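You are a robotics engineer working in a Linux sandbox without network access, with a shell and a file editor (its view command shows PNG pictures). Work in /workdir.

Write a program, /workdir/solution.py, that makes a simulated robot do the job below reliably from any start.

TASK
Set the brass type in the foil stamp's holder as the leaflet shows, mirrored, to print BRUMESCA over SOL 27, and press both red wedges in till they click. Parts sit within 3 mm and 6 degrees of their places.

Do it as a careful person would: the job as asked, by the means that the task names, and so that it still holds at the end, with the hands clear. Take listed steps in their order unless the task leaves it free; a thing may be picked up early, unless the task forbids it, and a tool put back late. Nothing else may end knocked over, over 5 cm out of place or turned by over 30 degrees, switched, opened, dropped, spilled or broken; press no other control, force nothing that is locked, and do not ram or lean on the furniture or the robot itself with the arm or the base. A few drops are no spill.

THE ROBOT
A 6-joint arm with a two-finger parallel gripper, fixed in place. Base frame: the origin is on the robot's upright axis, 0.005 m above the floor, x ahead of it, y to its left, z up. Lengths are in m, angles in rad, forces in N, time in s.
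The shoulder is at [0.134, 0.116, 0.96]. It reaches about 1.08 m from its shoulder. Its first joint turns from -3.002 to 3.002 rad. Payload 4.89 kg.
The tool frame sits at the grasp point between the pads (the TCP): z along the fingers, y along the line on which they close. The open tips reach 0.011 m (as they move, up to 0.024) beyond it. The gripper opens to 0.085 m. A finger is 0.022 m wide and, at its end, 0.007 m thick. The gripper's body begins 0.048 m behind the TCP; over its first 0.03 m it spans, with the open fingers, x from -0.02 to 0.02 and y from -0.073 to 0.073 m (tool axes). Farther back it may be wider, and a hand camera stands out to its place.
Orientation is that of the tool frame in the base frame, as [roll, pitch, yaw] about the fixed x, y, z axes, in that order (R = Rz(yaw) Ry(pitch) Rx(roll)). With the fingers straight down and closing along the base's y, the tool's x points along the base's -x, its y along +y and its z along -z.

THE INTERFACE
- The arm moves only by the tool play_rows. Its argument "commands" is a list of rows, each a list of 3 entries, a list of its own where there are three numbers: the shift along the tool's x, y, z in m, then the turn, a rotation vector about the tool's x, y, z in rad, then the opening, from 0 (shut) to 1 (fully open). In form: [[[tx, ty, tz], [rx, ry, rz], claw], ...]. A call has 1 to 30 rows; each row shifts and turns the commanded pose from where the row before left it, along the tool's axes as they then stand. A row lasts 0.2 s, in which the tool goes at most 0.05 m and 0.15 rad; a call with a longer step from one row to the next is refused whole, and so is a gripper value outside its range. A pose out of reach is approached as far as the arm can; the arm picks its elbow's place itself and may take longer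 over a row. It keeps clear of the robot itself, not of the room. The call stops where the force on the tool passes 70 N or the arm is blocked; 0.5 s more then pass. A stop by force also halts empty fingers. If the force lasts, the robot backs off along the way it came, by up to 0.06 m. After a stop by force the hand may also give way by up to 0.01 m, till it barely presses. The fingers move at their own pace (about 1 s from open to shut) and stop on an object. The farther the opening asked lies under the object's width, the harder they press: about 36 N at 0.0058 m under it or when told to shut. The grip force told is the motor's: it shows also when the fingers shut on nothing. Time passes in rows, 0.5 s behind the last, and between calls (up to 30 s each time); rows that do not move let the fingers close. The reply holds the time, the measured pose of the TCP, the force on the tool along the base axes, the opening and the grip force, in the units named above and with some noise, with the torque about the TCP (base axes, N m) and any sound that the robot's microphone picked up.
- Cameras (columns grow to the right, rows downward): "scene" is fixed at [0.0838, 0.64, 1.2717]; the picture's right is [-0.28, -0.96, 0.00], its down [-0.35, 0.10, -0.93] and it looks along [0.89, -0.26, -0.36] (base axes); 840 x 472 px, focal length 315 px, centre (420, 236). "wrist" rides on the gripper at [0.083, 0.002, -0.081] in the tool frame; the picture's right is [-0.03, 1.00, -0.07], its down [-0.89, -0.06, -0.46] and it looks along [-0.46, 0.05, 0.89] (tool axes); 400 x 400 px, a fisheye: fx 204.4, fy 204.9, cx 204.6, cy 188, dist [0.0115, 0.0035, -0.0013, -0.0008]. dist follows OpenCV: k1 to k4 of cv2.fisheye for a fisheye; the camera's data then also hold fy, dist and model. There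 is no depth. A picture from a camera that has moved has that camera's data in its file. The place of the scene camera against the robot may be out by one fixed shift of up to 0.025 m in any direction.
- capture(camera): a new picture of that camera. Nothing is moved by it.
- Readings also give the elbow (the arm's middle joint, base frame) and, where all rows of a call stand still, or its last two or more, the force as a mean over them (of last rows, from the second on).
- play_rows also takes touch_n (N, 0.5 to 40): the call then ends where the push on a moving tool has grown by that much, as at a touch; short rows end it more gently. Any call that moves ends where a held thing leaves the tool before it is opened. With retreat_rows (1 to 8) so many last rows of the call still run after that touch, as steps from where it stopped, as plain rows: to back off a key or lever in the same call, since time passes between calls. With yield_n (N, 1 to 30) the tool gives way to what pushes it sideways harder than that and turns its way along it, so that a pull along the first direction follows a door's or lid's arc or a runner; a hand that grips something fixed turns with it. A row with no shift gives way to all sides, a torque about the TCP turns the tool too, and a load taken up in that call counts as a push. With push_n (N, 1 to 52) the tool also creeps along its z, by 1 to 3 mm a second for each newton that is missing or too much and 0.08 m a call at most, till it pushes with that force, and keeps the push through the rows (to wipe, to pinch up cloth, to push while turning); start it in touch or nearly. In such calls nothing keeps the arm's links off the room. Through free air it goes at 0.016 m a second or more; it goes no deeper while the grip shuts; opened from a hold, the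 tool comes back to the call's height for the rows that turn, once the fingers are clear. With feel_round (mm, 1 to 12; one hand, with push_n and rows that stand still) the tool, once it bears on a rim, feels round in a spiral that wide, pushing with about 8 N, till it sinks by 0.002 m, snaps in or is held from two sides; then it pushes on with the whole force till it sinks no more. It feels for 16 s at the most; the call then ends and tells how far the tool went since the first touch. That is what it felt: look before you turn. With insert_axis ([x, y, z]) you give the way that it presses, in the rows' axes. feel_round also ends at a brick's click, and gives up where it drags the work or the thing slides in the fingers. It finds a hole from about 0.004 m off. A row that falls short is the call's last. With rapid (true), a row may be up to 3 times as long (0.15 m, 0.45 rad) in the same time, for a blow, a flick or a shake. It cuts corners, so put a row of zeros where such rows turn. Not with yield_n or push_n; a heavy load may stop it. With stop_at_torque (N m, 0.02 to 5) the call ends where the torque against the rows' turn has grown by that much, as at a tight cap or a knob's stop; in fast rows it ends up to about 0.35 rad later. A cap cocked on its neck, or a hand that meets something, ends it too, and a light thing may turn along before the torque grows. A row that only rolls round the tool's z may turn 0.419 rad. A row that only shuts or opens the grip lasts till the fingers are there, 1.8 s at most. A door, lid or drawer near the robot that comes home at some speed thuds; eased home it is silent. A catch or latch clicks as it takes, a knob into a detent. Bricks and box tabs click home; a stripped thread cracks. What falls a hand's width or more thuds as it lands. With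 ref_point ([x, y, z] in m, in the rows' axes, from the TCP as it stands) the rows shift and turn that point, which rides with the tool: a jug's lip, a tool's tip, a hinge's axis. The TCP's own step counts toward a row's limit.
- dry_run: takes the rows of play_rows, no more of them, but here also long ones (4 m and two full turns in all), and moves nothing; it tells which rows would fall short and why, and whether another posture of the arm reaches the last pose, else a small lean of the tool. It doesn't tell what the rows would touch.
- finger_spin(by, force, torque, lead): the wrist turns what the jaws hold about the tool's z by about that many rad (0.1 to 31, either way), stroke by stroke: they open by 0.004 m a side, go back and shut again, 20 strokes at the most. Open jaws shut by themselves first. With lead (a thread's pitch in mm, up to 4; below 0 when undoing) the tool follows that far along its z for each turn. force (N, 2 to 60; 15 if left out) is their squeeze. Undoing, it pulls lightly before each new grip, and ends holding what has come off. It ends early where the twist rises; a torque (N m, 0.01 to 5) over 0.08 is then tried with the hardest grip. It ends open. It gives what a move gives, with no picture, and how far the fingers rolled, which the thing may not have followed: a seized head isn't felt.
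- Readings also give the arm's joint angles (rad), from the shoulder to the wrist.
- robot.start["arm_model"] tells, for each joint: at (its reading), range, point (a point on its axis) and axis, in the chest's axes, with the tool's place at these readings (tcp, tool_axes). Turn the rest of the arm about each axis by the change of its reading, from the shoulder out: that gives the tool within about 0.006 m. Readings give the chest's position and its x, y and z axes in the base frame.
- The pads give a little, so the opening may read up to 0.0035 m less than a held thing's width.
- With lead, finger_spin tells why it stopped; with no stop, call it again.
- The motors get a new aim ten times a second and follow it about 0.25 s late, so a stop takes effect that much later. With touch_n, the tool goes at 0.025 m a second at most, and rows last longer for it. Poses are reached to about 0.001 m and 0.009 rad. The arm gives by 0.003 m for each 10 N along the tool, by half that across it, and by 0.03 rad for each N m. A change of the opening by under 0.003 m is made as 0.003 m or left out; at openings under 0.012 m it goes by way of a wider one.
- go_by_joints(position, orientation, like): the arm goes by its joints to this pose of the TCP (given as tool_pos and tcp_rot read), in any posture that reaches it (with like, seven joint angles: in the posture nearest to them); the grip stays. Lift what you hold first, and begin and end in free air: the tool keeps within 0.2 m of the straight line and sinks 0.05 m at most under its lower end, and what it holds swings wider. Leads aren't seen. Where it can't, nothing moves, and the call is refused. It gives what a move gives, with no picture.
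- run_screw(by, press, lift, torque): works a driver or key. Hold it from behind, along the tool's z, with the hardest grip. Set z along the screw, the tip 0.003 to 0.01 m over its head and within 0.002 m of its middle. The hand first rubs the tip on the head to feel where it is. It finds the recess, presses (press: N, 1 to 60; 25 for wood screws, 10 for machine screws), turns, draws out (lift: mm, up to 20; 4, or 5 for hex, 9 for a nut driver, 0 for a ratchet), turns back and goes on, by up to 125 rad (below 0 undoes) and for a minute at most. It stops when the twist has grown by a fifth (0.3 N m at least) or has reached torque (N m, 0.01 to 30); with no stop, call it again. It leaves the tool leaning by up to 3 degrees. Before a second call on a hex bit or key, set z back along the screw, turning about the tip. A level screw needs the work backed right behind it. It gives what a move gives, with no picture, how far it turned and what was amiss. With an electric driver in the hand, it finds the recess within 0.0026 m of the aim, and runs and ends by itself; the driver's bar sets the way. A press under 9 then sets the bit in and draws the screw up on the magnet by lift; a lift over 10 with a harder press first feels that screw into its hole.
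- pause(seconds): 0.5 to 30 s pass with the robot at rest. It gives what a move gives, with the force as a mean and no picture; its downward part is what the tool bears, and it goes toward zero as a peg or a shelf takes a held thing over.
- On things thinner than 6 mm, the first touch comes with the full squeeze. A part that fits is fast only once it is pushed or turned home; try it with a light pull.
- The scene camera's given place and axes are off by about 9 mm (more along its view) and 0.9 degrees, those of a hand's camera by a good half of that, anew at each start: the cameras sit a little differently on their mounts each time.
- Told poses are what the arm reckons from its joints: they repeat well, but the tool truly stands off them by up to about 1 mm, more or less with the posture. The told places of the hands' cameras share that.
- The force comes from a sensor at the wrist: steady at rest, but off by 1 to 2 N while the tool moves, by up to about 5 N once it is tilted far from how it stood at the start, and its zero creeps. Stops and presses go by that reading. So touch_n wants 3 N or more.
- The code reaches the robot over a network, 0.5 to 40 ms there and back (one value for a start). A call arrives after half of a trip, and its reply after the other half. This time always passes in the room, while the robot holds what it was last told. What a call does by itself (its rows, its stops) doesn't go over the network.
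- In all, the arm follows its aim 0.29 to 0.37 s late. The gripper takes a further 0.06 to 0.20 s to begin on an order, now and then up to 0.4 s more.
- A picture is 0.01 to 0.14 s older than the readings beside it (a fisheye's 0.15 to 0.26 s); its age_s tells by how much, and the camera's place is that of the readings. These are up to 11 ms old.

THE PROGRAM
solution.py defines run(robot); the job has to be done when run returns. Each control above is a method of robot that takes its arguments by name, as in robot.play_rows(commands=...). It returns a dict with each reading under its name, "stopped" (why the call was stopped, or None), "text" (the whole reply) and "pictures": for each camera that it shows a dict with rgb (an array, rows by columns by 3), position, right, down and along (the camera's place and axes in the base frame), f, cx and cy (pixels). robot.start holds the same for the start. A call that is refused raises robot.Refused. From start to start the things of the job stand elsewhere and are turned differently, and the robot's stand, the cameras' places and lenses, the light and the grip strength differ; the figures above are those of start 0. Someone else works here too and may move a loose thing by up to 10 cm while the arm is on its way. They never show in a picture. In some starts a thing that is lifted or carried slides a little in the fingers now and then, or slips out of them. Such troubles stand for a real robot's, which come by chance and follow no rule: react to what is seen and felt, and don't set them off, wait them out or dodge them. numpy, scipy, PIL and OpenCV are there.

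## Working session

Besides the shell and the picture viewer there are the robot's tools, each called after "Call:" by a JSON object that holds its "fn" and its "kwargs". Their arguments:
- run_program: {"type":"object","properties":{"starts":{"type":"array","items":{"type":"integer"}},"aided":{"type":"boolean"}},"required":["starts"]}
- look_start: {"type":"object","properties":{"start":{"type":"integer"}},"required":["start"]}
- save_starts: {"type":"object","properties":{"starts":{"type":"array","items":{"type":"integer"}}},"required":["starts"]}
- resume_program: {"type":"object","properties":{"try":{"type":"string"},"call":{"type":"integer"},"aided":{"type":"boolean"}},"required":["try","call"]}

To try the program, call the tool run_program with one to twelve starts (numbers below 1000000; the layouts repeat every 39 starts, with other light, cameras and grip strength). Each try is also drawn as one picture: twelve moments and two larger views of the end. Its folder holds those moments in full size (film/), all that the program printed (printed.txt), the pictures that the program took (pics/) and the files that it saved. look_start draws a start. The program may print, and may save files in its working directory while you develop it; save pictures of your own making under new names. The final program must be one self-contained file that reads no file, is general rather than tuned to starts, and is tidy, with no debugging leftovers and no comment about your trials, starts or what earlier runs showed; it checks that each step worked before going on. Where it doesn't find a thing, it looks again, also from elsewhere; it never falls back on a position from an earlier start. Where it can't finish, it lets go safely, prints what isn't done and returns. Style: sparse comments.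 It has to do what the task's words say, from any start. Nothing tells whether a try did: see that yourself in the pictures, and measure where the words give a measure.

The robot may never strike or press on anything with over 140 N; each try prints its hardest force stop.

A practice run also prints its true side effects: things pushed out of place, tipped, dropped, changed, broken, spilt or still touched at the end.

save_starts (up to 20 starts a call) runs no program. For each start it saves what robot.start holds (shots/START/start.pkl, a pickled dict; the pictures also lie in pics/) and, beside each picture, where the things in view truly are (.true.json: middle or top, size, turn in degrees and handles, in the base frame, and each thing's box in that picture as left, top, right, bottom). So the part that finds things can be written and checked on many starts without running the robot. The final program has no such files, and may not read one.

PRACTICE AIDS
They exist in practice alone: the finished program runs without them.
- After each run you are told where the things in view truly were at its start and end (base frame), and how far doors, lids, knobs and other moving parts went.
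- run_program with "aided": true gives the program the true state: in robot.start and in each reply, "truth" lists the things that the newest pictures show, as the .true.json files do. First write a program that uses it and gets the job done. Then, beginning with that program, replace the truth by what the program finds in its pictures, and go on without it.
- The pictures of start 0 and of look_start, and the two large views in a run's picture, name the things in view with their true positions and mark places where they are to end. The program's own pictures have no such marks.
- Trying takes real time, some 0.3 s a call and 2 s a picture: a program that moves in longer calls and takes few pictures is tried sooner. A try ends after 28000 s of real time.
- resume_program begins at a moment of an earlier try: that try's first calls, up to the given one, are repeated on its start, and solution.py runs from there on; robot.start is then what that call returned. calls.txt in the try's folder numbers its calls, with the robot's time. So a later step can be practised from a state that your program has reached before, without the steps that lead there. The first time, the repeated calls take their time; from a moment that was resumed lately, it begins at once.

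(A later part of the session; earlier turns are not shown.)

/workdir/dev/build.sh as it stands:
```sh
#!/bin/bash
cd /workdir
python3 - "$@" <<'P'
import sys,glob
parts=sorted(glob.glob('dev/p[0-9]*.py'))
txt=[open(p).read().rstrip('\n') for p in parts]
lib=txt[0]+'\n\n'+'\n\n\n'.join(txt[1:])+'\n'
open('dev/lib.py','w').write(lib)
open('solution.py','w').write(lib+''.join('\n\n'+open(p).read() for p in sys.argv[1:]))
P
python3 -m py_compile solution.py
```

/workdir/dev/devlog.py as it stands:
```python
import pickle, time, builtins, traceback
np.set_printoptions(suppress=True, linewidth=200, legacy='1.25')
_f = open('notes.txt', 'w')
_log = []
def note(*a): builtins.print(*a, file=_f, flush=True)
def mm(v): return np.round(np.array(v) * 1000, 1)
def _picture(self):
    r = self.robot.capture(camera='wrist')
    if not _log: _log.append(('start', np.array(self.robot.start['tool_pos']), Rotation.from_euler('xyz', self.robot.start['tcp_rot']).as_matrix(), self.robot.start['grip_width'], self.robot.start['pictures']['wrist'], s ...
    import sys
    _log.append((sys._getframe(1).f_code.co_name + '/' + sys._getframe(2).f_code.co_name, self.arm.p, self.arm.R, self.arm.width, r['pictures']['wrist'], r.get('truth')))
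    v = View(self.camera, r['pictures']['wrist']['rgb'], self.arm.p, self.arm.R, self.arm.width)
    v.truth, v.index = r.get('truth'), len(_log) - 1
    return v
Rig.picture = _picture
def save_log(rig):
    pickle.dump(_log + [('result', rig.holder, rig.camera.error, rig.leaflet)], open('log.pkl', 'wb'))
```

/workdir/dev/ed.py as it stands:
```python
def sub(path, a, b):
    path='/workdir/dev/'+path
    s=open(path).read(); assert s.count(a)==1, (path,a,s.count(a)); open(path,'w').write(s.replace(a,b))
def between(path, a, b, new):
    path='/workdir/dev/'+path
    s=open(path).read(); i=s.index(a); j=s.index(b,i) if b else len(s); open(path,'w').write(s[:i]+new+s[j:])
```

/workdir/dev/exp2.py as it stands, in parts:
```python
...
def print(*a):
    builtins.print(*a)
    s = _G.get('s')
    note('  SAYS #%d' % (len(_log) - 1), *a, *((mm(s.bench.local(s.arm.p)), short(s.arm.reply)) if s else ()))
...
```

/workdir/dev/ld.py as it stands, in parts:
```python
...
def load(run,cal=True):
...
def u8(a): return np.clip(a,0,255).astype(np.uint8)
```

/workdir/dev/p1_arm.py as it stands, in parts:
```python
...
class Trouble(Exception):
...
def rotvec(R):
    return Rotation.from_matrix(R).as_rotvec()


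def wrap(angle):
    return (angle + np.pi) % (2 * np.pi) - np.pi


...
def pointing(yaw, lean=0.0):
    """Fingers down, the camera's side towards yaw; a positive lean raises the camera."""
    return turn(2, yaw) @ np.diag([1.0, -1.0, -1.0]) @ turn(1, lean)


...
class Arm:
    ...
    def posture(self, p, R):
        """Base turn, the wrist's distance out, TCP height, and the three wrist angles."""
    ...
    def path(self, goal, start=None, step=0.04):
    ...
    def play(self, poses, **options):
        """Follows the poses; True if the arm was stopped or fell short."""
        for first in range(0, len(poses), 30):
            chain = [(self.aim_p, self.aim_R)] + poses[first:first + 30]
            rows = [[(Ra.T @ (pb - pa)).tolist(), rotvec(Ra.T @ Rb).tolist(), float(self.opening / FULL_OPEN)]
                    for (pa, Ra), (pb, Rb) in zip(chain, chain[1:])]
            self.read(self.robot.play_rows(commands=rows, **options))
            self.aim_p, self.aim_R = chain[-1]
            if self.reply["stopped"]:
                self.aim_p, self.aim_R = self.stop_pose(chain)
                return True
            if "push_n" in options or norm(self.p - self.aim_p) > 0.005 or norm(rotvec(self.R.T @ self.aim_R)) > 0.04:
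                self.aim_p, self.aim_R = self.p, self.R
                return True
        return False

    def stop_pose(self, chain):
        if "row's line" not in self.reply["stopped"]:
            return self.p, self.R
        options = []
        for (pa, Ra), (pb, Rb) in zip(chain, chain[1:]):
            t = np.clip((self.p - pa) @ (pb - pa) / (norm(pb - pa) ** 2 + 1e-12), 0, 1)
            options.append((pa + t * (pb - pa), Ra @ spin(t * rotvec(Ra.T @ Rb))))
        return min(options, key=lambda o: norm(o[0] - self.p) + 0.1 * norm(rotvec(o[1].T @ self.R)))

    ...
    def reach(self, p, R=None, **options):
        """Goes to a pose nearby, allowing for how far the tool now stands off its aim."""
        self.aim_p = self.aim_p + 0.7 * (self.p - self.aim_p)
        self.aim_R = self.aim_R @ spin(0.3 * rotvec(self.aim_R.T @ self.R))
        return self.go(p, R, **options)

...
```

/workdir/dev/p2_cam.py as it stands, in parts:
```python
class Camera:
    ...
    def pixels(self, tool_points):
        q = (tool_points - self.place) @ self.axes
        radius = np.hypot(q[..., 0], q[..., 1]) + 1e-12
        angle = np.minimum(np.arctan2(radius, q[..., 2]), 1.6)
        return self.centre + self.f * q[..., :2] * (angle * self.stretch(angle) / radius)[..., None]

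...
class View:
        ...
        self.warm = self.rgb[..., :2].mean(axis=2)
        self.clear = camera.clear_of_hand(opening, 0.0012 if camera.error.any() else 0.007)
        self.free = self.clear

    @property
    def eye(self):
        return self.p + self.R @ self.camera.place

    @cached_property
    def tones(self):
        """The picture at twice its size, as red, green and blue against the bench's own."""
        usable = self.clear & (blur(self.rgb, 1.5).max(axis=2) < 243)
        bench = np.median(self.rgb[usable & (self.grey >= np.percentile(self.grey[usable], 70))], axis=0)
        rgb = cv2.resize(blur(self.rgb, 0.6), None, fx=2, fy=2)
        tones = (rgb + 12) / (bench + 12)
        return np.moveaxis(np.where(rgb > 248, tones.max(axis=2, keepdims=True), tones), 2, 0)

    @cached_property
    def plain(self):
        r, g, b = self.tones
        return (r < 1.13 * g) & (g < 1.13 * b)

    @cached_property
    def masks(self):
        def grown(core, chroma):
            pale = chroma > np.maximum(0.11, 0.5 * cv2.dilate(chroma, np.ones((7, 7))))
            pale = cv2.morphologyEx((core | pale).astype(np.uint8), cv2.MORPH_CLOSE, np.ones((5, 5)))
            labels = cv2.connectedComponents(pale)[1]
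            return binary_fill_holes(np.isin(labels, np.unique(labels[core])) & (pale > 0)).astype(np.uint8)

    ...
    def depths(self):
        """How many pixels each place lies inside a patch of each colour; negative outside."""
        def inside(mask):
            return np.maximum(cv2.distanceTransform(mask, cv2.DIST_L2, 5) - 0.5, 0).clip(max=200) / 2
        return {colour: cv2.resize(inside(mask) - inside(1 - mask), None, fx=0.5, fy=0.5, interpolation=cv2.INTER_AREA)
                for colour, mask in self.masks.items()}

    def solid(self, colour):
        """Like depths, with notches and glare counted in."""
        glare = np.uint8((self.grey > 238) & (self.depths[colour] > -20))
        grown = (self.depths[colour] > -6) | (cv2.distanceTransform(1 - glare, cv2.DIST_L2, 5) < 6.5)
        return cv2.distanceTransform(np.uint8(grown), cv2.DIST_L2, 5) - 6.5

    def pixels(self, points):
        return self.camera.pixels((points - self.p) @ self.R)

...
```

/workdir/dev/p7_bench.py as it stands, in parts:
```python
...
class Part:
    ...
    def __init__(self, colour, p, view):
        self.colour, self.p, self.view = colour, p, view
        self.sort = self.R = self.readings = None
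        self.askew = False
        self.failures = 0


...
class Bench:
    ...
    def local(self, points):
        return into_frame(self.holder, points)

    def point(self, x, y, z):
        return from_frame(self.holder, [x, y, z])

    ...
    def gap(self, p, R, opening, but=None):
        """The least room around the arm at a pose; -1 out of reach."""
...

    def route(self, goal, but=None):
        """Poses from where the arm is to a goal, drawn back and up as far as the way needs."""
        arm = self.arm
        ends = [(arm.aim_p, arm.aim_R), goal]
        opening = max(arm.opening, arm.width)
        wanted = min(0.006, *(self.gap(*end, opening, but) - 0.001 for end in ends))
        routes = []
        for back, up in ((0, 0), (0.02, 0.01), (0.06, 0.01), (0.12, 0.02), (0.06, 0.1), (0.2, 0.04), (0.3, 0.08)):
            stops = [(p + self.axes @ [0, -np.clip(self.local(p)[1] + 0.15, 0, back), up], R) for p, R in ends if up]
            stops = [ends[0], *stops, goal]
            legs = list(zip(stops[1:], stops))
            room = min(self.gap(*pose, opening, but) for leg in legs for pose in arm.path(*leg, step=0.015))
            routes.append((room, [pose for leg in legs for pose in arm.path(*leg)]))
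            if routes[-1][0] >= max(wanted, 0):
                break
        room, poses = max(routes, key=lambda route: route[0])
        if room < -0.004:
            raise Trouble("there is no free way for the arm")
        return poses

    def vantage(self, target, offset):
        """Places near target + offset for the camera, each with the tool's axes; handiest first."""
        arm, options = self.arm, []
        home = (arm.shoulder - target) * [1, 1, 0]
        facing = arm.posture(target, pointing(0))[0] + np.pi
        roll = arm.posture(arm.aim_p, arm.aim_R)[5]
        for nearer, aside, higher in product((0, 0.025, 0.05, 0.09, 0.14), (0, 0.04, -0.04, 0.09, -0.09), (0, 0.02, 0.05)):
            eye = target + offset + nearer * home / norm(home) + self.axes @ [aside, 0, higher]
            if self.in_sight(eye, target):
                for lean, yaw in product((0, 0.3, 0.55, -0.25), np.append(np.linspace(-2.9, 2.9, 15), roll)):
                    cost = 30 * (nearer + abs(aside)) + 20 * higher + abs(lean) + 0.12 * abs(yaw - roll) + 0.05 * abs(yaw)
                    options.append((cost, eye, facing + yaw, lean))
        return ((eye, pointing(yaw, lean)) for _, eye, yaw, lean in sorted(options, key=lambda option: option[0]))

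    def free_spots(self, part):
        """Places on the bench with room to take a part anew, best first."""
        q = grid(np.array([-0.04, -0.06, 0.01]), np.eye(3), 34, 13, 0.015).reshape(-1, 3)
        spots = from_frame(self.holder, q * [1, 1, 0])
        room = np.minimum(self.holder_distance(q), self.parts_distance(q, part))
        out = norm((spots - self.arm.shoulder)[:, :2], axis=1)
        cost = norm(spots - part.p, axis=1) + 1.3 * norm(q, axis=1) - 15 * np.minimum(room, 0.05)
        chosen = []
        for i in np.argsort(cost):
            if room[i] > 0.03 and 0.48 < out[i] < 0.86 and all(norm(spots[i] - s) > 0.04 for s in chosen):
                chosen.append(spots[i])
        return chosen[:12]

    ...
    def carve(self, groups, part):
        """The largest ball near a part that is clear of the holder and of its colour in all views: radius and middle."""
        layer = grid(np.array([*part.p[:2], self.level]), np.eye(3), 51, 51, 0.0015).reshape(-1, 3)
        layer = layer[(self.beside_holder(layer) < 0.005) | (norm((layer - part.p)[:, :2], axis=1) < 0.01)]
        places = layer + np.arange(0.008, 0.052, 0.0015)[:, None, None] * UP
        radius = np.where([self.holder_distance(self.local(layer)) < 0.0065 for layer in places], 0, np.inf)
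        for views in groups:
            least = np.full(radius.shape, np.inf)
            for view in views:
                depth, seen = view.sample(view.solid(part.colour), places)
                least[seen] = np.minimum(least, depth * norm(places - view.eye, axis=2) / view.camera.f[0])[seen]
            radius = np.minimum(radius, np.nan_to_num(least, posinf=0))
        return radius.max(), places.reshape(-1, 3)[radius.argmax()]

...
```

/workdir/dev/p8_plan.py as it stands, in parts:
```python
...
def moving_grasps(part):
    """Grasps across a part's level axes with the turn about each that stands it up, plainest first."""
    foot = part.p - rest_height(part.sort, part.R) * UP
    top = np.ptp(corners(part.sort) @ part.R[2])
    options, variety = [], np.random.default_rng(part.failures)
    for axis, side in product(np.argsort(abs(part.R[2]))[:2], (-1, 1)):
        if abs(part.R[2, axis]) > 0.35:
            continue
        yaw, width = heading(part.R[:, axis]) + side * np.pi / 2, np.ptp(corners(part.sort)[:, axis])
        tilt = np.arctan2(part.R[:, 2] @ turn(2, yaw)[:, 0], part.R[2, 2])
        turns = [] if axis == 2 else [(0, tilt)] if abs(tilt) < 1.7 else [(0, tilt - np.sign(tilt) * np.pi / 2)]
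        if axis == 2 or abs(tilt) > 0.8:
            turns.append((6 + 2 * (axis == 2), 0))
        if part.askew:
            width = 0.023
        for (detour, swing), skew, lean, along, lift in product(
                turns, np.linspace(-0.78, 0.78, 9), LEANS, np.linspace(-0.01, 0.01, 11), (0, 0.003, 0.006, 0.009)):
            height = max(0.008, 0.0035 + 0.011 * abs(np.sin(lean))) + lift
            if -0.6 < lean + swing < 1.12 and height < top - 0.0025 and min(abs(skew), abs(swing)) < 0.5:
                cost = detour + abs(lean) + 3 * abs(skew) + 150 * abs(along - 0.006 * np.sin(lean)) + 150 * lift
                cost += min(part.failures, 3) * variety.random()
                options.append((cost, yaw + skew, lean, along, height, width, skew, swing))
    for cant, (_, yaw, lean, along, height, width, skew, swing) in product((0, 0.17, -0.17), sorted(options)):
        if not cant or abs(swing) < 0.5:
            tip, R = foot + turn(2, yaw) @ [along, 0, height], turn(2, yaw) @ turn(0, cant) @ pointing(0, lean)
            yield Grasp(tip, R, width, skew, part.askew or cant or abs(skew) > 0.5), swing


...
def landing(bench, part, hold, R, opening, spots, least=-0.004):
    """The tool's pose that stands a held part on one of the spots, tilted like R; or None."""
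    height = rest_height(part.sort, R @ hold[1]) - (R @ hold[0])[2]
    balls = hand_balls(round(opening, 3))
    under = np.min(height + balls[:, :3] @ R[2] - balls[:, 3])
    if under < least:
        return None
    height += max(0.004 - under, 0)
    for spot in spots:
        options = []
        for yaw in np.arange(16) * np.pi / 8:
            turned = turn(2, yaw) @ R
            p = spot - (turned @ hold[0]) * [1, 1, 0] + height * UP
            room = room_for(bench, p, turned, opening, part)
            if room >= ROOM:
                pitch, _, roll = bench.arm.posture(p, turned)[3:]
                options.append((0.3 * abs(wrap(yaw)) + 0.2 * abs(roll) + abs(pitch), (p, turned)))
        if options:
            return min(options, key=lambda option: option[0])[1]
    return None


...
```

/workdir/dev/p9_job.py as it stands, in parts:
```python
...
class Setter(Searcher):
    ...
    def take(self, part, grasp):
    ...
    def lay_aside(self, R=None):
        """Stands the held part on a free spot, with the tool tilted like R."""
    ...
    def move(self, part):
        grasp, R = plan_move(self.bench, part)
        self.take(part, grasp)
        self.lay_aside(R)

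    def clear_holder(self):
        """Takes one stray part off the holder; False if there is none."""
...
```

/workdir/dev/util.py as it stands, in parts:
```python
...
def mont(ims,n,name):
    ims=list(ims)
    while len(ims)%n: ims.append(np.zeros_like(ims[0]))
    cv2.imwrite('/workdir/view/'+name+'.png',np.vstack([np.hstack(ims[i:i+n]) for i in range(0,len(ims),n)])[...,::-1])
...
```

```bash
cd /workdir && cat > dev/exp3.py <<'E'
def run(robot):
    def st(tag, r): builtins.print(tag, r['tool_pos'], r['tcp_rot'], [l for l in r['text'].split('\n') if not l.startswith(('chest', 'elbow', 'tool_pos', 'grip', 'tcp', 'mom', 'time', 'force', 'mean'))])
    st('start', robot.start)
    z = [[0, 0, 0], [0, 0, 0], 0.47]
    st('rest', robot.play_rows(commands=[z] * 4))
    st('far', robot.play_rows(commands=[[[0, 0, -0.05], [0, 0, 0], 0.47]] * 22))
    st('rest', robot.play_rows(commands=[z] * 4))
    st('back', robot.play_rows(commands=[[[0, 0, 0.05], [0, 0, 0], 0.47]] * 2))
E
dev/build.sh dev/devlog.py dev/exp3.py
```

```text
(no output)
```

Call:
{"fn": "resume_program", "kwargs": {"try": "015_start9", "call": 296}}

```text
start 9: the program ran to its end; ended at 460 s after 4 calls; force stops 0; side effects: none; picture: runs/016_start9/film.png
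truly, at the start (base frame, m): letter b slug middle [0.58, 0.474, 0.75], turned 4.0 degrees; letter r slug middle [0.111, 0.575, 0.75], turned 24.0 degrees; letter u slug middle [0.479, 0.485, 0.75], turned 114.0 degrees; letter m slug middle [0.17, 0.732, 0.75], turned -8.0 degrees; letter e slug middle [0.614, 0.441, 0.75], turned 166.0 degrees; letter s slug middle [0.518, 0.386, 0.75], turned 91.0 degrees; letter c slug middle [0.273, 0.614, 0.75], turned 69.0 degrees; letter a slug middle [0.514, 0.444, 0.75], turned 104.0 degrees; letter s slug middle [0.796, 0.417, 0.75], turned 127.0 degrees; letter o slug middle [0.491, 0.662, 0.75], turned 83.0 degrees; letter l slug middle [0.443, 0.448, 0.75], turned -19.0 degrees; blank slug middle [0.368, 0.522, 0.747], turned -15.0 degrees; figure two slug middle [0.69, 0.404, 0.75], turned 105.0 degrees; figure seven slug middle [0.656, 0.436, 0.75], turned -97.0 degrees; locking wedge middle [0.359, 0.444, 0.746], turned 46.0 degrees; letter p slug middle [0.26, 0.528, 0.75], turned 74.0 degrees
truly, at the end (base frame, m): letter b slug middle [0.567, 0.582, 0.762], turned -7.0 degrees; letter r slug middle [0.551, 0.584, 0.762], turned -7.0 degrees; letter u slug middle [0.536, 0.586, 0.762], turned -7.0 degrees; letter m slug middle [0.519, 0.588, 0.762], turned -7.0 degrees; letter e slug middle [0.634, 0.438, 0.746], turned -10.0 degrees; letter s slug middle [0.518, 0.386, 0.75], turned 91.0 degrees; letter c slug middle [0.273, 0.614, 0.75], turned 69.0 degrees; letter a slug middle [0.514, 0.444, 0.75], turned 104.0 degrees; letter s slug middle [0.796, 0.417, 0.75], turned 127.0 degrees; letter o slug middle [0.491, 0.662, 0.75], turned 83.0 degrees; letter l slug middle [0.443, 0.448, 0.75], turned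 -19.0 degrees; blank slug middle [0.368, 0.522, 0.747], turned -15.0 degrees; figure two slug middle [0.69, 0.404, 0.75], turned 105.0 degrees; figure seven slug middle [0.657, 0.436, 0.75], turned -100.0 degrees; locking wedge middle [0.359, 0.444, 0.746], turned 46.0 degrees
start [0.1046, 0.4036, 0.8827] [-3.142, -0.002, 0.305] ['joint angles: [1.126, -0.023, 0.0, 2.32, 2.297, 1.573, -2.323]', "joints allow a turn about the tool's z of: [5.236, -0.698]"]
rest [0.1047, 0.4036, 0.8827] [-3.142, -0.002, 0.305] ['joint angles: [1.126, -0.023, 0.0, 2.32, 2.297, 1.571, -2.323]', "joints allow a turn about the tool's z of: [5.236, -0.698]"]
far [0.1052, 0.4025, 1.4851] [-3.14, -0.003, 0.305] ['joint angles: [1.122, 0.342, 0.0, 0.019, 0.365, 1.573, -2.327]', 'out of reach, approached as far as the arm can: row 13 (row 13: joint 3 at its end (1 is at the shoulder); short by 0.048 m and 0.0 rad)', "joints allow a turn about the tool's z of: [5.236, -0.698]"]
rest [0.1051, 0.4022, 1.4849] [-3.142, -0.002, 0.305] ['joint angles: [1.122, 0.342, 0.0, 0.019, 0.363, 1.571, -2.327]', "joints allow a turn about the tool's z of: [5.236, -0.698]"]
back [0.1048, 0.4031, 1.3849] [3.14, 0.002, 0.305] ['joint angles: [1.124, -0.056, 0.0, 0.958, 0.901, 1.571, -2.325]', "joints allow a turn about the tool's z of: [5.236, -0.698]"]
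```

```bash
cd /workdir && ./py - <<'E'
from ed import *
between('p1_arm.py','''            if "push_n" in options or norm''','    def stop_pose','''            if "out of reach" in self.reply["text"] and norm(self.p - self.aim_p) > 0.004:
                self.aim_p, self.aim_R = self.p, self.R
                return True
        if "push_n" in options or norm(self.p - self.aim_p) > 0.006 or norm(rotvec(self.R.T @ self.aim_R)) > 0.04:
            self.aim_p, self.aim_R = self.p, self.R
        return False

''')
sub('p1_arm.py','''        self.aim_p = self.aim_p + 0.7 * (self.p - self.aim_p)
''','''        self.aim_p = self.p + np.clip(0.3 * (self.aim_p - self.p), -0.0003, 0.0003)
''')
between('p7_bench.py','    def route(self','    def vantage','''    def route(self, goal, but=None):
        """Poses from where the arm is to a goal, drawn back and up as far as the way needs."""
        arm = self.arm
        opening = max(arm.opening, arm.width)
        retreats = ((0, 0), (0.02, 0.01), (0.06, 0.01), (0.12, 0.02), (0.06, 0.1), (0.2, 0.04), (0.3, 0.08))
        ends = (arm.aim_p, arm.aim_R), goal
        stops = {(k, i): (p + self.axes @ [0, -np.clip(self.local(p)[1] + 0.15, 0, back), up], R)
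                 for k, (p, R) in enumerate(ends) for i, (back, up) in enumerate(retreats)}
        front = self.point(0, -0.13, 0.13)
        roll = np.mean([arm.posture(*end)[5] for end in ends])
        stops["front"] = front, pointing(arm.posture(front, pointing(0))[0] + np.pi + roll)

        @lru_cache(maxsize=None)
        def leg_room(a, b):
            return min(self.gap(*pose, opening, but) for pose in arm.path(stops[b], stops[a], step=0.015))

        wanted = max(min(0.008, *(self.gap(*end, opening, but) - 0.001 for end in ends)), 0)
        best = (-0.004, None)
        for via, i, j in sorted(product((0, 1), *[range(len(retreats))] * 2), key=lambda way: sum(way) + 3 * way[0]):
            way = list(dict.fromkeys([(0, 0), (0, i), *["front"] * via, (1, j), (1, 0)]))
            room = min(map(leg_room, way, way[1:]))
            if room > best[0]:
                best = room, [pose for a, b in zip(way, way[1:]) for pose in arm.path(stops[b], stops[a])]
            if room >= wanted:
                break
        if best[1] is None:
            raise Trouble("there is no free way for the arm")
        return best[1]

''')
sub('p8_plan.py','''                options.append((0.3 * abs(wrap(yaw)) + 0.2 * abs(roll) + abs(pitch), (p, turned)))''',
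'''                # A part left lying is easiest to stand up with its head towards the robot.
                away = (turned @ hold[1])[:2, 2] @ (spot - bench.arm.shoulder)[:2]
                options.append((0.3 * abs(wrap(yaw)) + 0.2 * abs(roll) + abs(pitch) + 3 * away, (p, turned)))''')
sub('p7_bench.py','''        chosen = []
        for i in np.argsort(cost):''','''        chosen = []
        for i in np.argsort(cost + 0.06 * max(part.moves - 1, 0) * np.random.default_rng(part.moves).random(len(q))):''')
sub('p7_bench.py','        self.failures = 0\n','        self.failures = self.moves = 0\n')
sub('p8_plan.py','''    options, variety = [], np.random.default_rng(part.failures)''','''    tries = part.failures + max(part.moves - 2, 0)
    options, variety = [], np.random.default_rng(tries)''')
sub('p8_plan.py','min(part.failures, 3) * variety.random()','min(tries, 3) * variety.random()')
sub('p9_job.py','''        self.take(part, grasp)
        self.lay_aside(R)
''','''        self.take(part, grasp)
        self.lay_aside(R)
        part.moves += 1
''')
between('p2_cam.py','    def solid(self, colour):','    def pixels(self, points):\n        return self.camera','''    @cached_property
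    def solids(self):
        """Like depths, with notches, glare and the type's dark faces counted in."""
        r, g, b = (cv2.resize(tone, None, fx=0.5, fy=0.5, interpolation=cv2.INTER_AREA) for tone in self.tones)
        letter = cv2.distanceTransform(np.uint8((np.minimum(r, g) - b < 0.1) | (g < 0.6)), cv2.DIST_L2, 5)
        face = (letter == 0) | ((letter < 12) & (g < 0.5) & (r > 0.94 * b))
        solids = {}
        for colour, depth in self.depths.items():
            mask = (depth > 0) | ((self.grey > 238) & (depth > -20)) | (face & (colour == "brass"))
            grown = cv2.distanceTransform(np.uint8(~mask), cv2.DIST_L2, 5) < 6.5
            solids[colour] = cv2.distanceTransform(np.uint8(grown), cv2.DIST_L2, 5) - 6.5
        return solids

''')
sub('p7_bench.py','view.solid(part.colour)','view.solids[part.colour]')
E
dev/build.sh dev/devlog.py dev/exp2.py; ./py - <<'E'
from lay import *
ims=[]
for r,i in (('015_start9',37),('015_start5',94),('012_start9',67),('012_start9',69),('015_start18',96),('012_start8',100)):
    V,pose=load(r);v=V[i];im=u8(v.rgb).copy()
    cv2.drawContours(im,cv2.findContours(np.uint8(v.solids['brass']>0),1,1)[0],-1,(0,0,255))
    cv2.drawContours(im,cv2.findContours(np.uint8(v.depths['brass']>0),1,1)[0],-1,(0,255,0))
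    ims.append(cv2.resize(im[:300],None,fx=1.3,fy=1.3))
mont(ims,3,'a')
E
```

```text
(no output)
```

View /workdir/view/a.png

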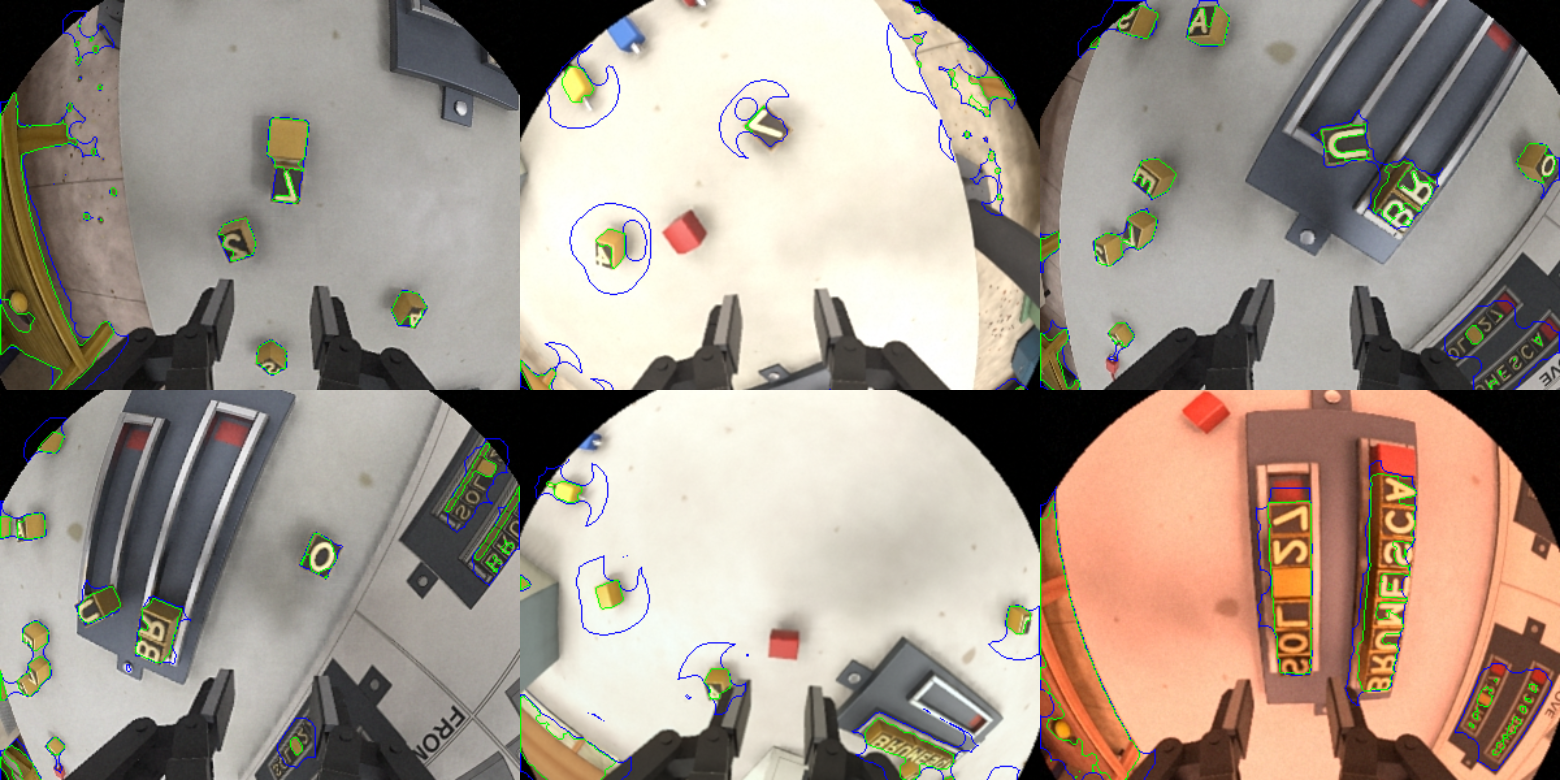

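```bash
cd /workdir && ls dev && wc -l dev/p[0-9]*.py && cat dev/p0_head.py dev/p1_arm.py dev/p2_cam.py
```

```text
base0.py
build.sh
collect.py
devlog.py
ed.py
exp1.py
exp2.py
exp3.py
exp4.py
feas.py
fin.py
find0.py
fitgeom.py
gather.py
glyphs0.py
holders.pkl
lay.py
layouts.pkl
ld.py
leaf.pkl
lib.py
mc.py
mcplot.py
p0_head.py
p1_arm.py
p2_cam.py
p3_holder.py
p4_type.py
p5_solid.py
p6_survey.py
p7_bench.py
p8_plan.py
p9_job.py
sum.sh
util.py
   10 dev/p0_head.py
  151 dev/p1_arm.py
  159 dev/p2_cam.py
  166 dev/p3_holder.py
  107 dev/p4_type.py
   71 dev/p5_solid.py
   80 dev/p6_survey.py
  225 dev/p7_bench.py
  122 dev/p8_plan.py
  442 dev/p9_job.py
 1533 total
"""Sets the brass type BRUMESCA / SOL 27 in the foil stamp's holder and locks both lines with their wedges."""
from collections import Counter
from functools import cached_property, lru_cache
from itertools import islice, product

import cv2
import numpy as np
from numpy.linalg import norm
from scipy.ndimage import binary_fill_holes, map_coordinates
from scipy.spatial.transform import Rotation
UP = np.array([0.0, 0.0, 1.0])
FULL_OPEN = 0.085


class Trouble(Exception):
    pass


class Missing(Trouble):
    pass


def turn(axis, angle):
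    R, i, j = np.eye(3), (axis + 1) % 3, (axis + 2) % 3
    R[i, i] = R[j, j] = np.cos(angle)
    R[i, j], R[j, i] = -np.sin(angle), np.sin(angle)
    return R


def spin(vector):
    return Rotation.from_rotvec(vector).as_matrix()


def rotvec(R):
    return Rotation.from_matrix(R).as_rotvec()


def wrap(angle):
    return (angle + np.pi) % (2 * np.pi) - np.pi


def heading(v):
    return np.arctan2(v[1], v[0])


def pointing(yaw, lean=0.0):
    """Fingers down, the camera's side towards yaw; a positive lean raises the camera."""
    return turn(2, yaw) @ np.diag([1.0, -1.0, -1.0]) @ turn(1, lean)


def tip_reach(opening):
    return np.interp(opening, [0, 0.02, 0.04, 0.06, 0.085], [0.0236, 0.0232, 0.0215, 0.018, 0.011])


class Arm:
    """Keeps the commanded pose (aim) beside the measured one and turns goals into rows."""

    def __init__(self, robot):
        self.robot = robot
        start = robot.start
        model = start["arm_model"]
        point, axis = np.array(model["point"]), np.array(model["axis"])
        self.shoulder = np.array(start["chest position"]) + point[0]
        self.offset = (point[6] - point[0]) @ axis[1]
        self.span = sum(norm(np.cross(point[b] - point[a], axis[1])) for a, b in ((1, 3), (3, 4)))
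        self.wrist_link = abs((point[6] - point[4]) @ axis[5])
        self.hand_link = abs((np.array(model["tcp"]) - point[5]) @ axis[6])
        self.clicks = 0
        self.read(start)
        self.opening = min(self.width, FULL_OPEN)
        self.aim_p, self.aim_R = self.p, self.R

    def read(self, reply):
        self.reply = reply
        self.p = np.array(reply["tool_pos"])
        self.R = Rotation.from_euler("xyz", reply["tcp_rot"]).as_matrix()
        self.force = np.array(reply["force"])
        self.width = reply["grip_width"]
        self.clicks += any(sound in str(reply.get("heard")) for sound in ("snap", "click"))

    def posture(self, p, R):
        """Base turn, the wrist's distance out, TCP height, and the three wrist angles."""
        c = p - self.hand_link * R[:, 2] - self.shoulder
        out = np.sqrt(max(c[0] ** 2 + c[1] ** 2 - self.offset ** 2, 1e-6))
        base = heading(c) - np.arctan2(self.offset, out)
        M = turn(2, -base) @ R * [-1, 1, -1]
        pitch, side, roll = np.arctan2(M[0, 2], M[2, 2]), -np.arcsin(np.clip(M[1, 2], -1, 1)), np.arctan2(M[1, 0], M[1, 1])
        return np.array([base, out - self.wrist_link * np.cos(pitch), p[2], pitch, side, roll])

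    def pose(self, posture):
        base, out, height, pitch, side, roll = posture
        R = turn(2, base) @ turn(1, pitch) @ turn(0, side) @ turn(2, roll) * [-1, 1, -1]
        p = self.shoulder + turn(2, base) @ [out + self.wrist_link * np.cos(pitch), self.offset, 0]
        p = p + self.hand_link * R[:, 2]
        return np.array([p[0], p[1], height]), R

    def reaches(self, p, R):
        _, out, _, pitch, side, roll = self.posture(p, R)
        rise = p[2] - self.hand_link * R[2, 2] + self.wrist_link * np.sin(pitch) - self.shoulder[2]
        return 0.16 < np.hypot(out, rise) < self.span - 0.005 and abs(roll) < 2.95 and abs(side) < 1.25

    def links(self, p, R):
        """Points along the wrist and the forearm."""
        base, _, _, pitch, _, _ = self.posture(p, R)
        outer = p - self.hand_link * R[:, 2]
        inner = outer - self.wrist_link * (turn(2, base) @ turn(1, pitch))[:, 0]
        forearm = inner - self.offset * turn(2, base)[:, 1]
        return np.array([outer, inner, (inner + forearm) / 2, forearm, 0.85 * forearm + 0.15 * self.shoulder])

    def path(self, goal, start=None, step=0.04):
        a = self.posture(*(start or (self.aim_p, self.aim_R)))
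        b = self.posture(*goal)
        probe = [self.pose(a + (b - a) * t) for t in np.linspace(0, 1, 7)]
        rows = 6 * max(max(norm(q[0] - p[0]) / step, norm(rotvec(p[1].T @ q[1])) / 0.135)
                       for p, q in zip(probe, probe[1:]))
        n = max(1, int(np.ceil(rows - 1e-6)))
        return [self.pose(a + (b - a) * (i + 1) / n) for i in range(n)]

    def play(self, poses, **options):
        """Follows the poses; True if the arm was stopped or fell short."""
        for first in range(0, len(poses), 30):
            chain = [(self.aim_p, self.aim_R)] + poses[first:first + 30]
            rows = [[(Ra.T @ (pb - pa)).tolist(), rotvec(Ra.T @ Rb).tolist(), float(self.opening / FULL_OPEN)]
                    for (pa, Ra), (pb, Rb) in zip(chain, chain[1:])]
            self.read(self.robot.play_rows(commands=rows, **options))
            self.aim_p, self.aim_R = chain[-1]
            if self.reply["stopped"]:
                self.aim_p, self.aim_R = self.stop_pose(chain)
                return True
            if "out of reach" in self.reply["text"] and norm(self.p - self.aim_p) > 0.004:
                self.aim_p, self.aim_R = self.p, self.R
                return True
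        if "push_n" in options or norm(self.p - self.aim_p) > 0.006 or norm(rotvec(self.R.T @ self.aim_R)) > 0.04:
            self.aim_p, self.aim_R = self.p, self.R
        return False

    def stop_pose(self, chain):
        if "row's line" not in self.reply["stopped"]:
            return self.p, self.R
        options = []
        for (pa, Ra), (pb, Rb) in zip(chain, chain[1:]):
            t = np.clip((self.p - pa) @ (pb - pa) / (norm(pb - pa) ** 2 + 1e-12), 0, 1)
            options.append((pa + t * (pb - pa), Ra @ spin(t * rotvec(Ra.T @ Rb))))
        return min(options, key=lambda o: norm(o[0] - self.p) + 0.1 * norm(rotvec(o[1].T @ self.R)))

    def go(self, p, R=None, step=0.04, rest=0, **options):
        goal = (np.array(p, float), self.aim_R if R is None else R)
        return self.play(self.path(goal, step=step) + [goal] * rest, **options)

    def shift(self, by, **options):
        return self.go(self.aim_p + by, **options)

    def reach(self, p, R=None, **options):
        """Goes to a pose nearby, allowing for how far the tool now stands off its aim."""
        self.aim_p = self.p + np.clip(0.3 * (self.aim_p - self.p), -0.0003, 0.0003)
        self.aim_R = self.aim_R @ spin(0.3 * rotvec(self.aim_R.T @ self.R))
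        return self.go(p, R, **options)

    def grip(self, opening, rest=0):
        self.opening = opening
        self.play([(self.aim_p, self.aim_R)] * (1 + rest))
class Camera:
    """The hand camera's lens and its place in the tool frame."""

    def __init__(self, picture, p, R):
        self.f = np.array([picture["f"], picture["fy"]])
        self.centre = np.array([picture["cx"], picture["cy"]])
        self.dist = np.array(picture["dist"])
        axes = np.column_stack([picture["right"], picture["down"], picture["along"]])
        self.told = R.T @ (picture["position"] - p), spin(rotvec(R.T @ axes))
        self.correct(np.zeros(6))
        rows, columns = picture["rgb"].shape[:2]
        xy = (np.dstack(np.meshgrid(np.arange(columns), np.arange(rows))) - self.centre) / self.f
        radius = norm(xy, axis=2) + 1e-9
        angle = radius
        for _ in range(8):
            angle = radius / self.stretch(np.minimum(angle, 1.3))
        self.rays = np.dstack([xy * (np.sin(angle) / radius)[..., None], np.cos(angle)])
        lit = cv2.medianBlur(picture["rgb"].max(axis=2), 5) > 30
        self.field = angle < np.percentile(angle[lit], 99.5) - 0.02

    def correct(self, error):
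        self.error = error
        self.place, self.axes = self.told[0] + error[:3], spin(error[3:]) @ self.told[1]

    def stretch(self, angle):
        return 1 + angle ** 2 * np.polyval(self.dist[::-1], angle ** 2)

    def pixels(self, tool_points):
        q = (tool_points - self.place) @ self.axes
        radius = np.hypot(q[..., 0], q[..., 1]) + 1e-12
        angle = np.minimum(np.arctan2(radius, q[..., 2]), 1.6)
        return self.centre + self.f * q[..., :2] * (angle * self.stretch(angle) / radius)[..., None]

    def clear_of_hand(self, opening, margin):
        d = self.rays @ self.axes.T
        clear = self.field.copy()
        tip = tip_reach(opening)
        for x in np.linspace(-0.0115, 0.0115, 7):
            q = self.place + d * ((x - self.place[0]) / np.minimum(d[..., 0], -1e-6))[..., None]
            y, back = abs(q[..., 1]) - opening / 2, tip + margin - q[..., 2]
            clear &= ~((back > 0) & (y > -margin) & (y < 0.008 + 0.15 * back + margin))
        return clear & ~((back > 0.034) & (y > -margin - 0.6 * (back - 0.034))) & (q[..., 2] > margin - 0.046)


class View:
    def __init__(self, camera, rgb, p, R, opening):
        self.camera, self.p, self.R, self.opening = camera, p, R, opening
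        self.rgb = rgb.astype(np.float32)
        self.grey = self.rgb.mean(axis=2)
        self.warm = self.rgb[..., :2].mean(axis=2)
        self.clear = camera.clear_of_hand(opening, 0.0012 if camera.error.any() else 0.007)
        self.free = self.clear

    @property
    def eye(self):
        return self.p + self.R @ self.camera.place

    @cached_property
    def tones(self):
        """The picture at twice its size, as red, green and blue against the bench's own."""
        usable = self.clear & (blur(self.rgb, 1.5).max(axis=2) < 243)
        bench = np.median(self.rgb[usable & (self.grey >= np.percentile(self.grey[usable], 70))], axis=0)
        rgb = cv2.resize(blur(self.rgb, 0.6), None, fx=2, fy=2)
        tones = (rgb + 12) / (bench + 12)
        return np.moveaxis(np.where(rgb > 248, tones.max(axis=2, keepdims=True), tones), 2, 0)

    @cached_property
    def plain(self):
        r, g, b = self.tones
        return (r < 1.13 * g) & (g < 1.13 * b)

    @cached_property
    def masks(self):
        def grown(core, chroma):
            pale = chroma > np.maximum(0.11, 0.5 * cv2.dilate(chroma, np.ones((7, 7))))
            pale = cv2.morphologyEx((core | pale).astype(np.uint8), cv2.MORPH_CLOSE, np.ones((5, 5)))
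            labels = cv2.connectedComponents(pale)[1]
            return binary_fill_holes(np.isin(labels, np.unique(labels[core])) & (pale > 0)).astype(np.uint8)

        r, g, b = self.tones
        reddish = np.log(r / g) > 1.5 * np.log(g / b)
        return {"brass": grown((g > 1.27 * b) & (r > 1.4 * b) & ~reddish, (np.minimum(r, g) - b) * ~reddish),
                "red": grown((r > 1.43 * g) & reddish, (r - np.maximum(g, b)) * reddish)}

    @cached_property
    def depths(self):
        """How many pixels each place lies inside a patch of each colour; negative outside."""
        def inside(mask):
            return np.maximum(cv2.distanceTransform(mask, cv2.DIST_L2, 5) - 0.5, 0).clip(max=200) / 2
        return {colour: cv2.resize(inside(mask) - inside(1 - mask), None, fx=0.5, fy=0.5, interpolation=cv2.INTER_AREA)
                for colour, mask in self.masks.items()}

    @cached_property
    def solids(self):
        """Like depths, with notches, glare and the type's dark faces counted in."""
        r, g, b = (cv2.resize(tone, None, fx=0.5, fy=0.5, interpolation=cv2.INTER_AREA) for tone in self.tones)
        letter = cv2.distanceTransform(np.uint8((np.minimum(r, g) - b < 0.1) | (g < 0.6)), cv2.DIST_L2, 5)
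        face = (letter == 0) | ((letter < 12) & (g < 0.5) & (r > 0.94 * b))
        solids = {}
        for colour, depth in self.depths.items():
            mask = (depth > 0) | ((self.grey > 238) & (depth > -20)) | (face & (colour == "brass"))
            grown = cv2.distanceTransform(np.uint8(~mask), cv2.DIST_L2, 5) < 6.5
            solids[colour] = cv2.distanceTransform(np.uint8(grown), cv2.DIST_L2, 5) - 6.5
        return solids

    def pixels(self, points):
        return self.camera.pixels((points - self.p) @ self.R)

    def sample(self, image, points):
        """The image's values at a grid of points, and which of them are in view."""
        uv = self.pixels(points).astype(np.float32)
        seen = cv2.remap(self.clear.astype(np.uint8), uv, None, cv2.INTER_NEAREST) > 0
        return cv2.remap(image, uv, None, cv2.INTER_CUBIC), seen

    def on_level(self, column, row, height):
        d = self.camera.rays[row, column] @ (self.R @ self.camera.axes).T
        return self.eye + d * ((height - self.eye[2]) / np.minimum(d[..., 2], -1e-3))[..., None]


def grid(centre, axes, columns, rows, pitch):
    u, v = np.meshgrid((np.arange(columns) - (columns - 1) / 2) * pitch, (np.arange(rows) - (rows - 1) / 2) * pitch)
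    return centre + u[..., None] * axes[:, 0] + v[..., None] * axes[:, 1]


def blur(image, sigma):
    return cv2.GaussianBlur(image.astype(np.float32), (0, 0), sigma)


def solve(residual, x, scale, prior=None, rounds=3, step=1e-5):
    """Gauss-Newton with Cauchy weights; prior is (mean, weight) for each unknown."""
    x = np.array(x, float)
    mean, weight = prior or (x, np.full(len(x), 1e-2))
    hold = np.diag(np.square(weight))
    for _ in range(rounds):
        r = residual(x)
        J = np.column_stack([(residual(x + e) - residual(x - e)) / (2 * step) for e in np.eye(len(x)) * step])
        dx = np.zeros(len(x))
        for _ in range(6):
            Jw = J.T / (1 + ((r + J @ dx) / scale) ** 2)
            dx = -np.linalg.solve(Jw @ J + hold, Jw @ r + hold @ (x - mean))
        x = x + dx
    return x


def find_edges(view, image, points, along, towards, reach, contrast):
    """For each model point, the nearby pixel where the image rises most in the given direction."""
    uv = view.pixels(points)
    t = view.pixels(points + along * 1e-4) - uv
    n = np.column_stack([t[:, 1], -t[:, 0]]) / (norm(t, axis=1)[:, None] + 1e-12)
    n *= np.sign(np.sum(n * (view.pixels(points + towards * 1e-4) - uv), axis=1))[:, None]
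    steps = np.arange(-reach - 0.75, reach + 0.76, 0.25)
    line = (uv[:, None] + n[:, None] * steps[:, None]).astype(np.float32)
    profile = map_coordinates(image, [line[..., 1], line[..., 0]], order=3)
    rise = profile[:, 4:] - profile[:, :-4]
    i, k = np.arange(len(uv)), rise[:, 1:-1].argmax(axis=1) + 1
    a, b, c = rise[i, k - 1], rise[i, k], rise[i, k + 1]
    offset = steps[k + 2] + 0.25 * np.clip(0.5 * (a - c) / np.minimum(a - 2 * b + c, -1e-9), -1, 1)
    seen = cv2.remap(view.clear.astype(np.uint8), line, None, cv2.INTER_NEAREST).all(axis=1)
    return uv + n * offset[:, None], n, seen & (b > contrast) & (b >= a) & (b >= c), seen
```

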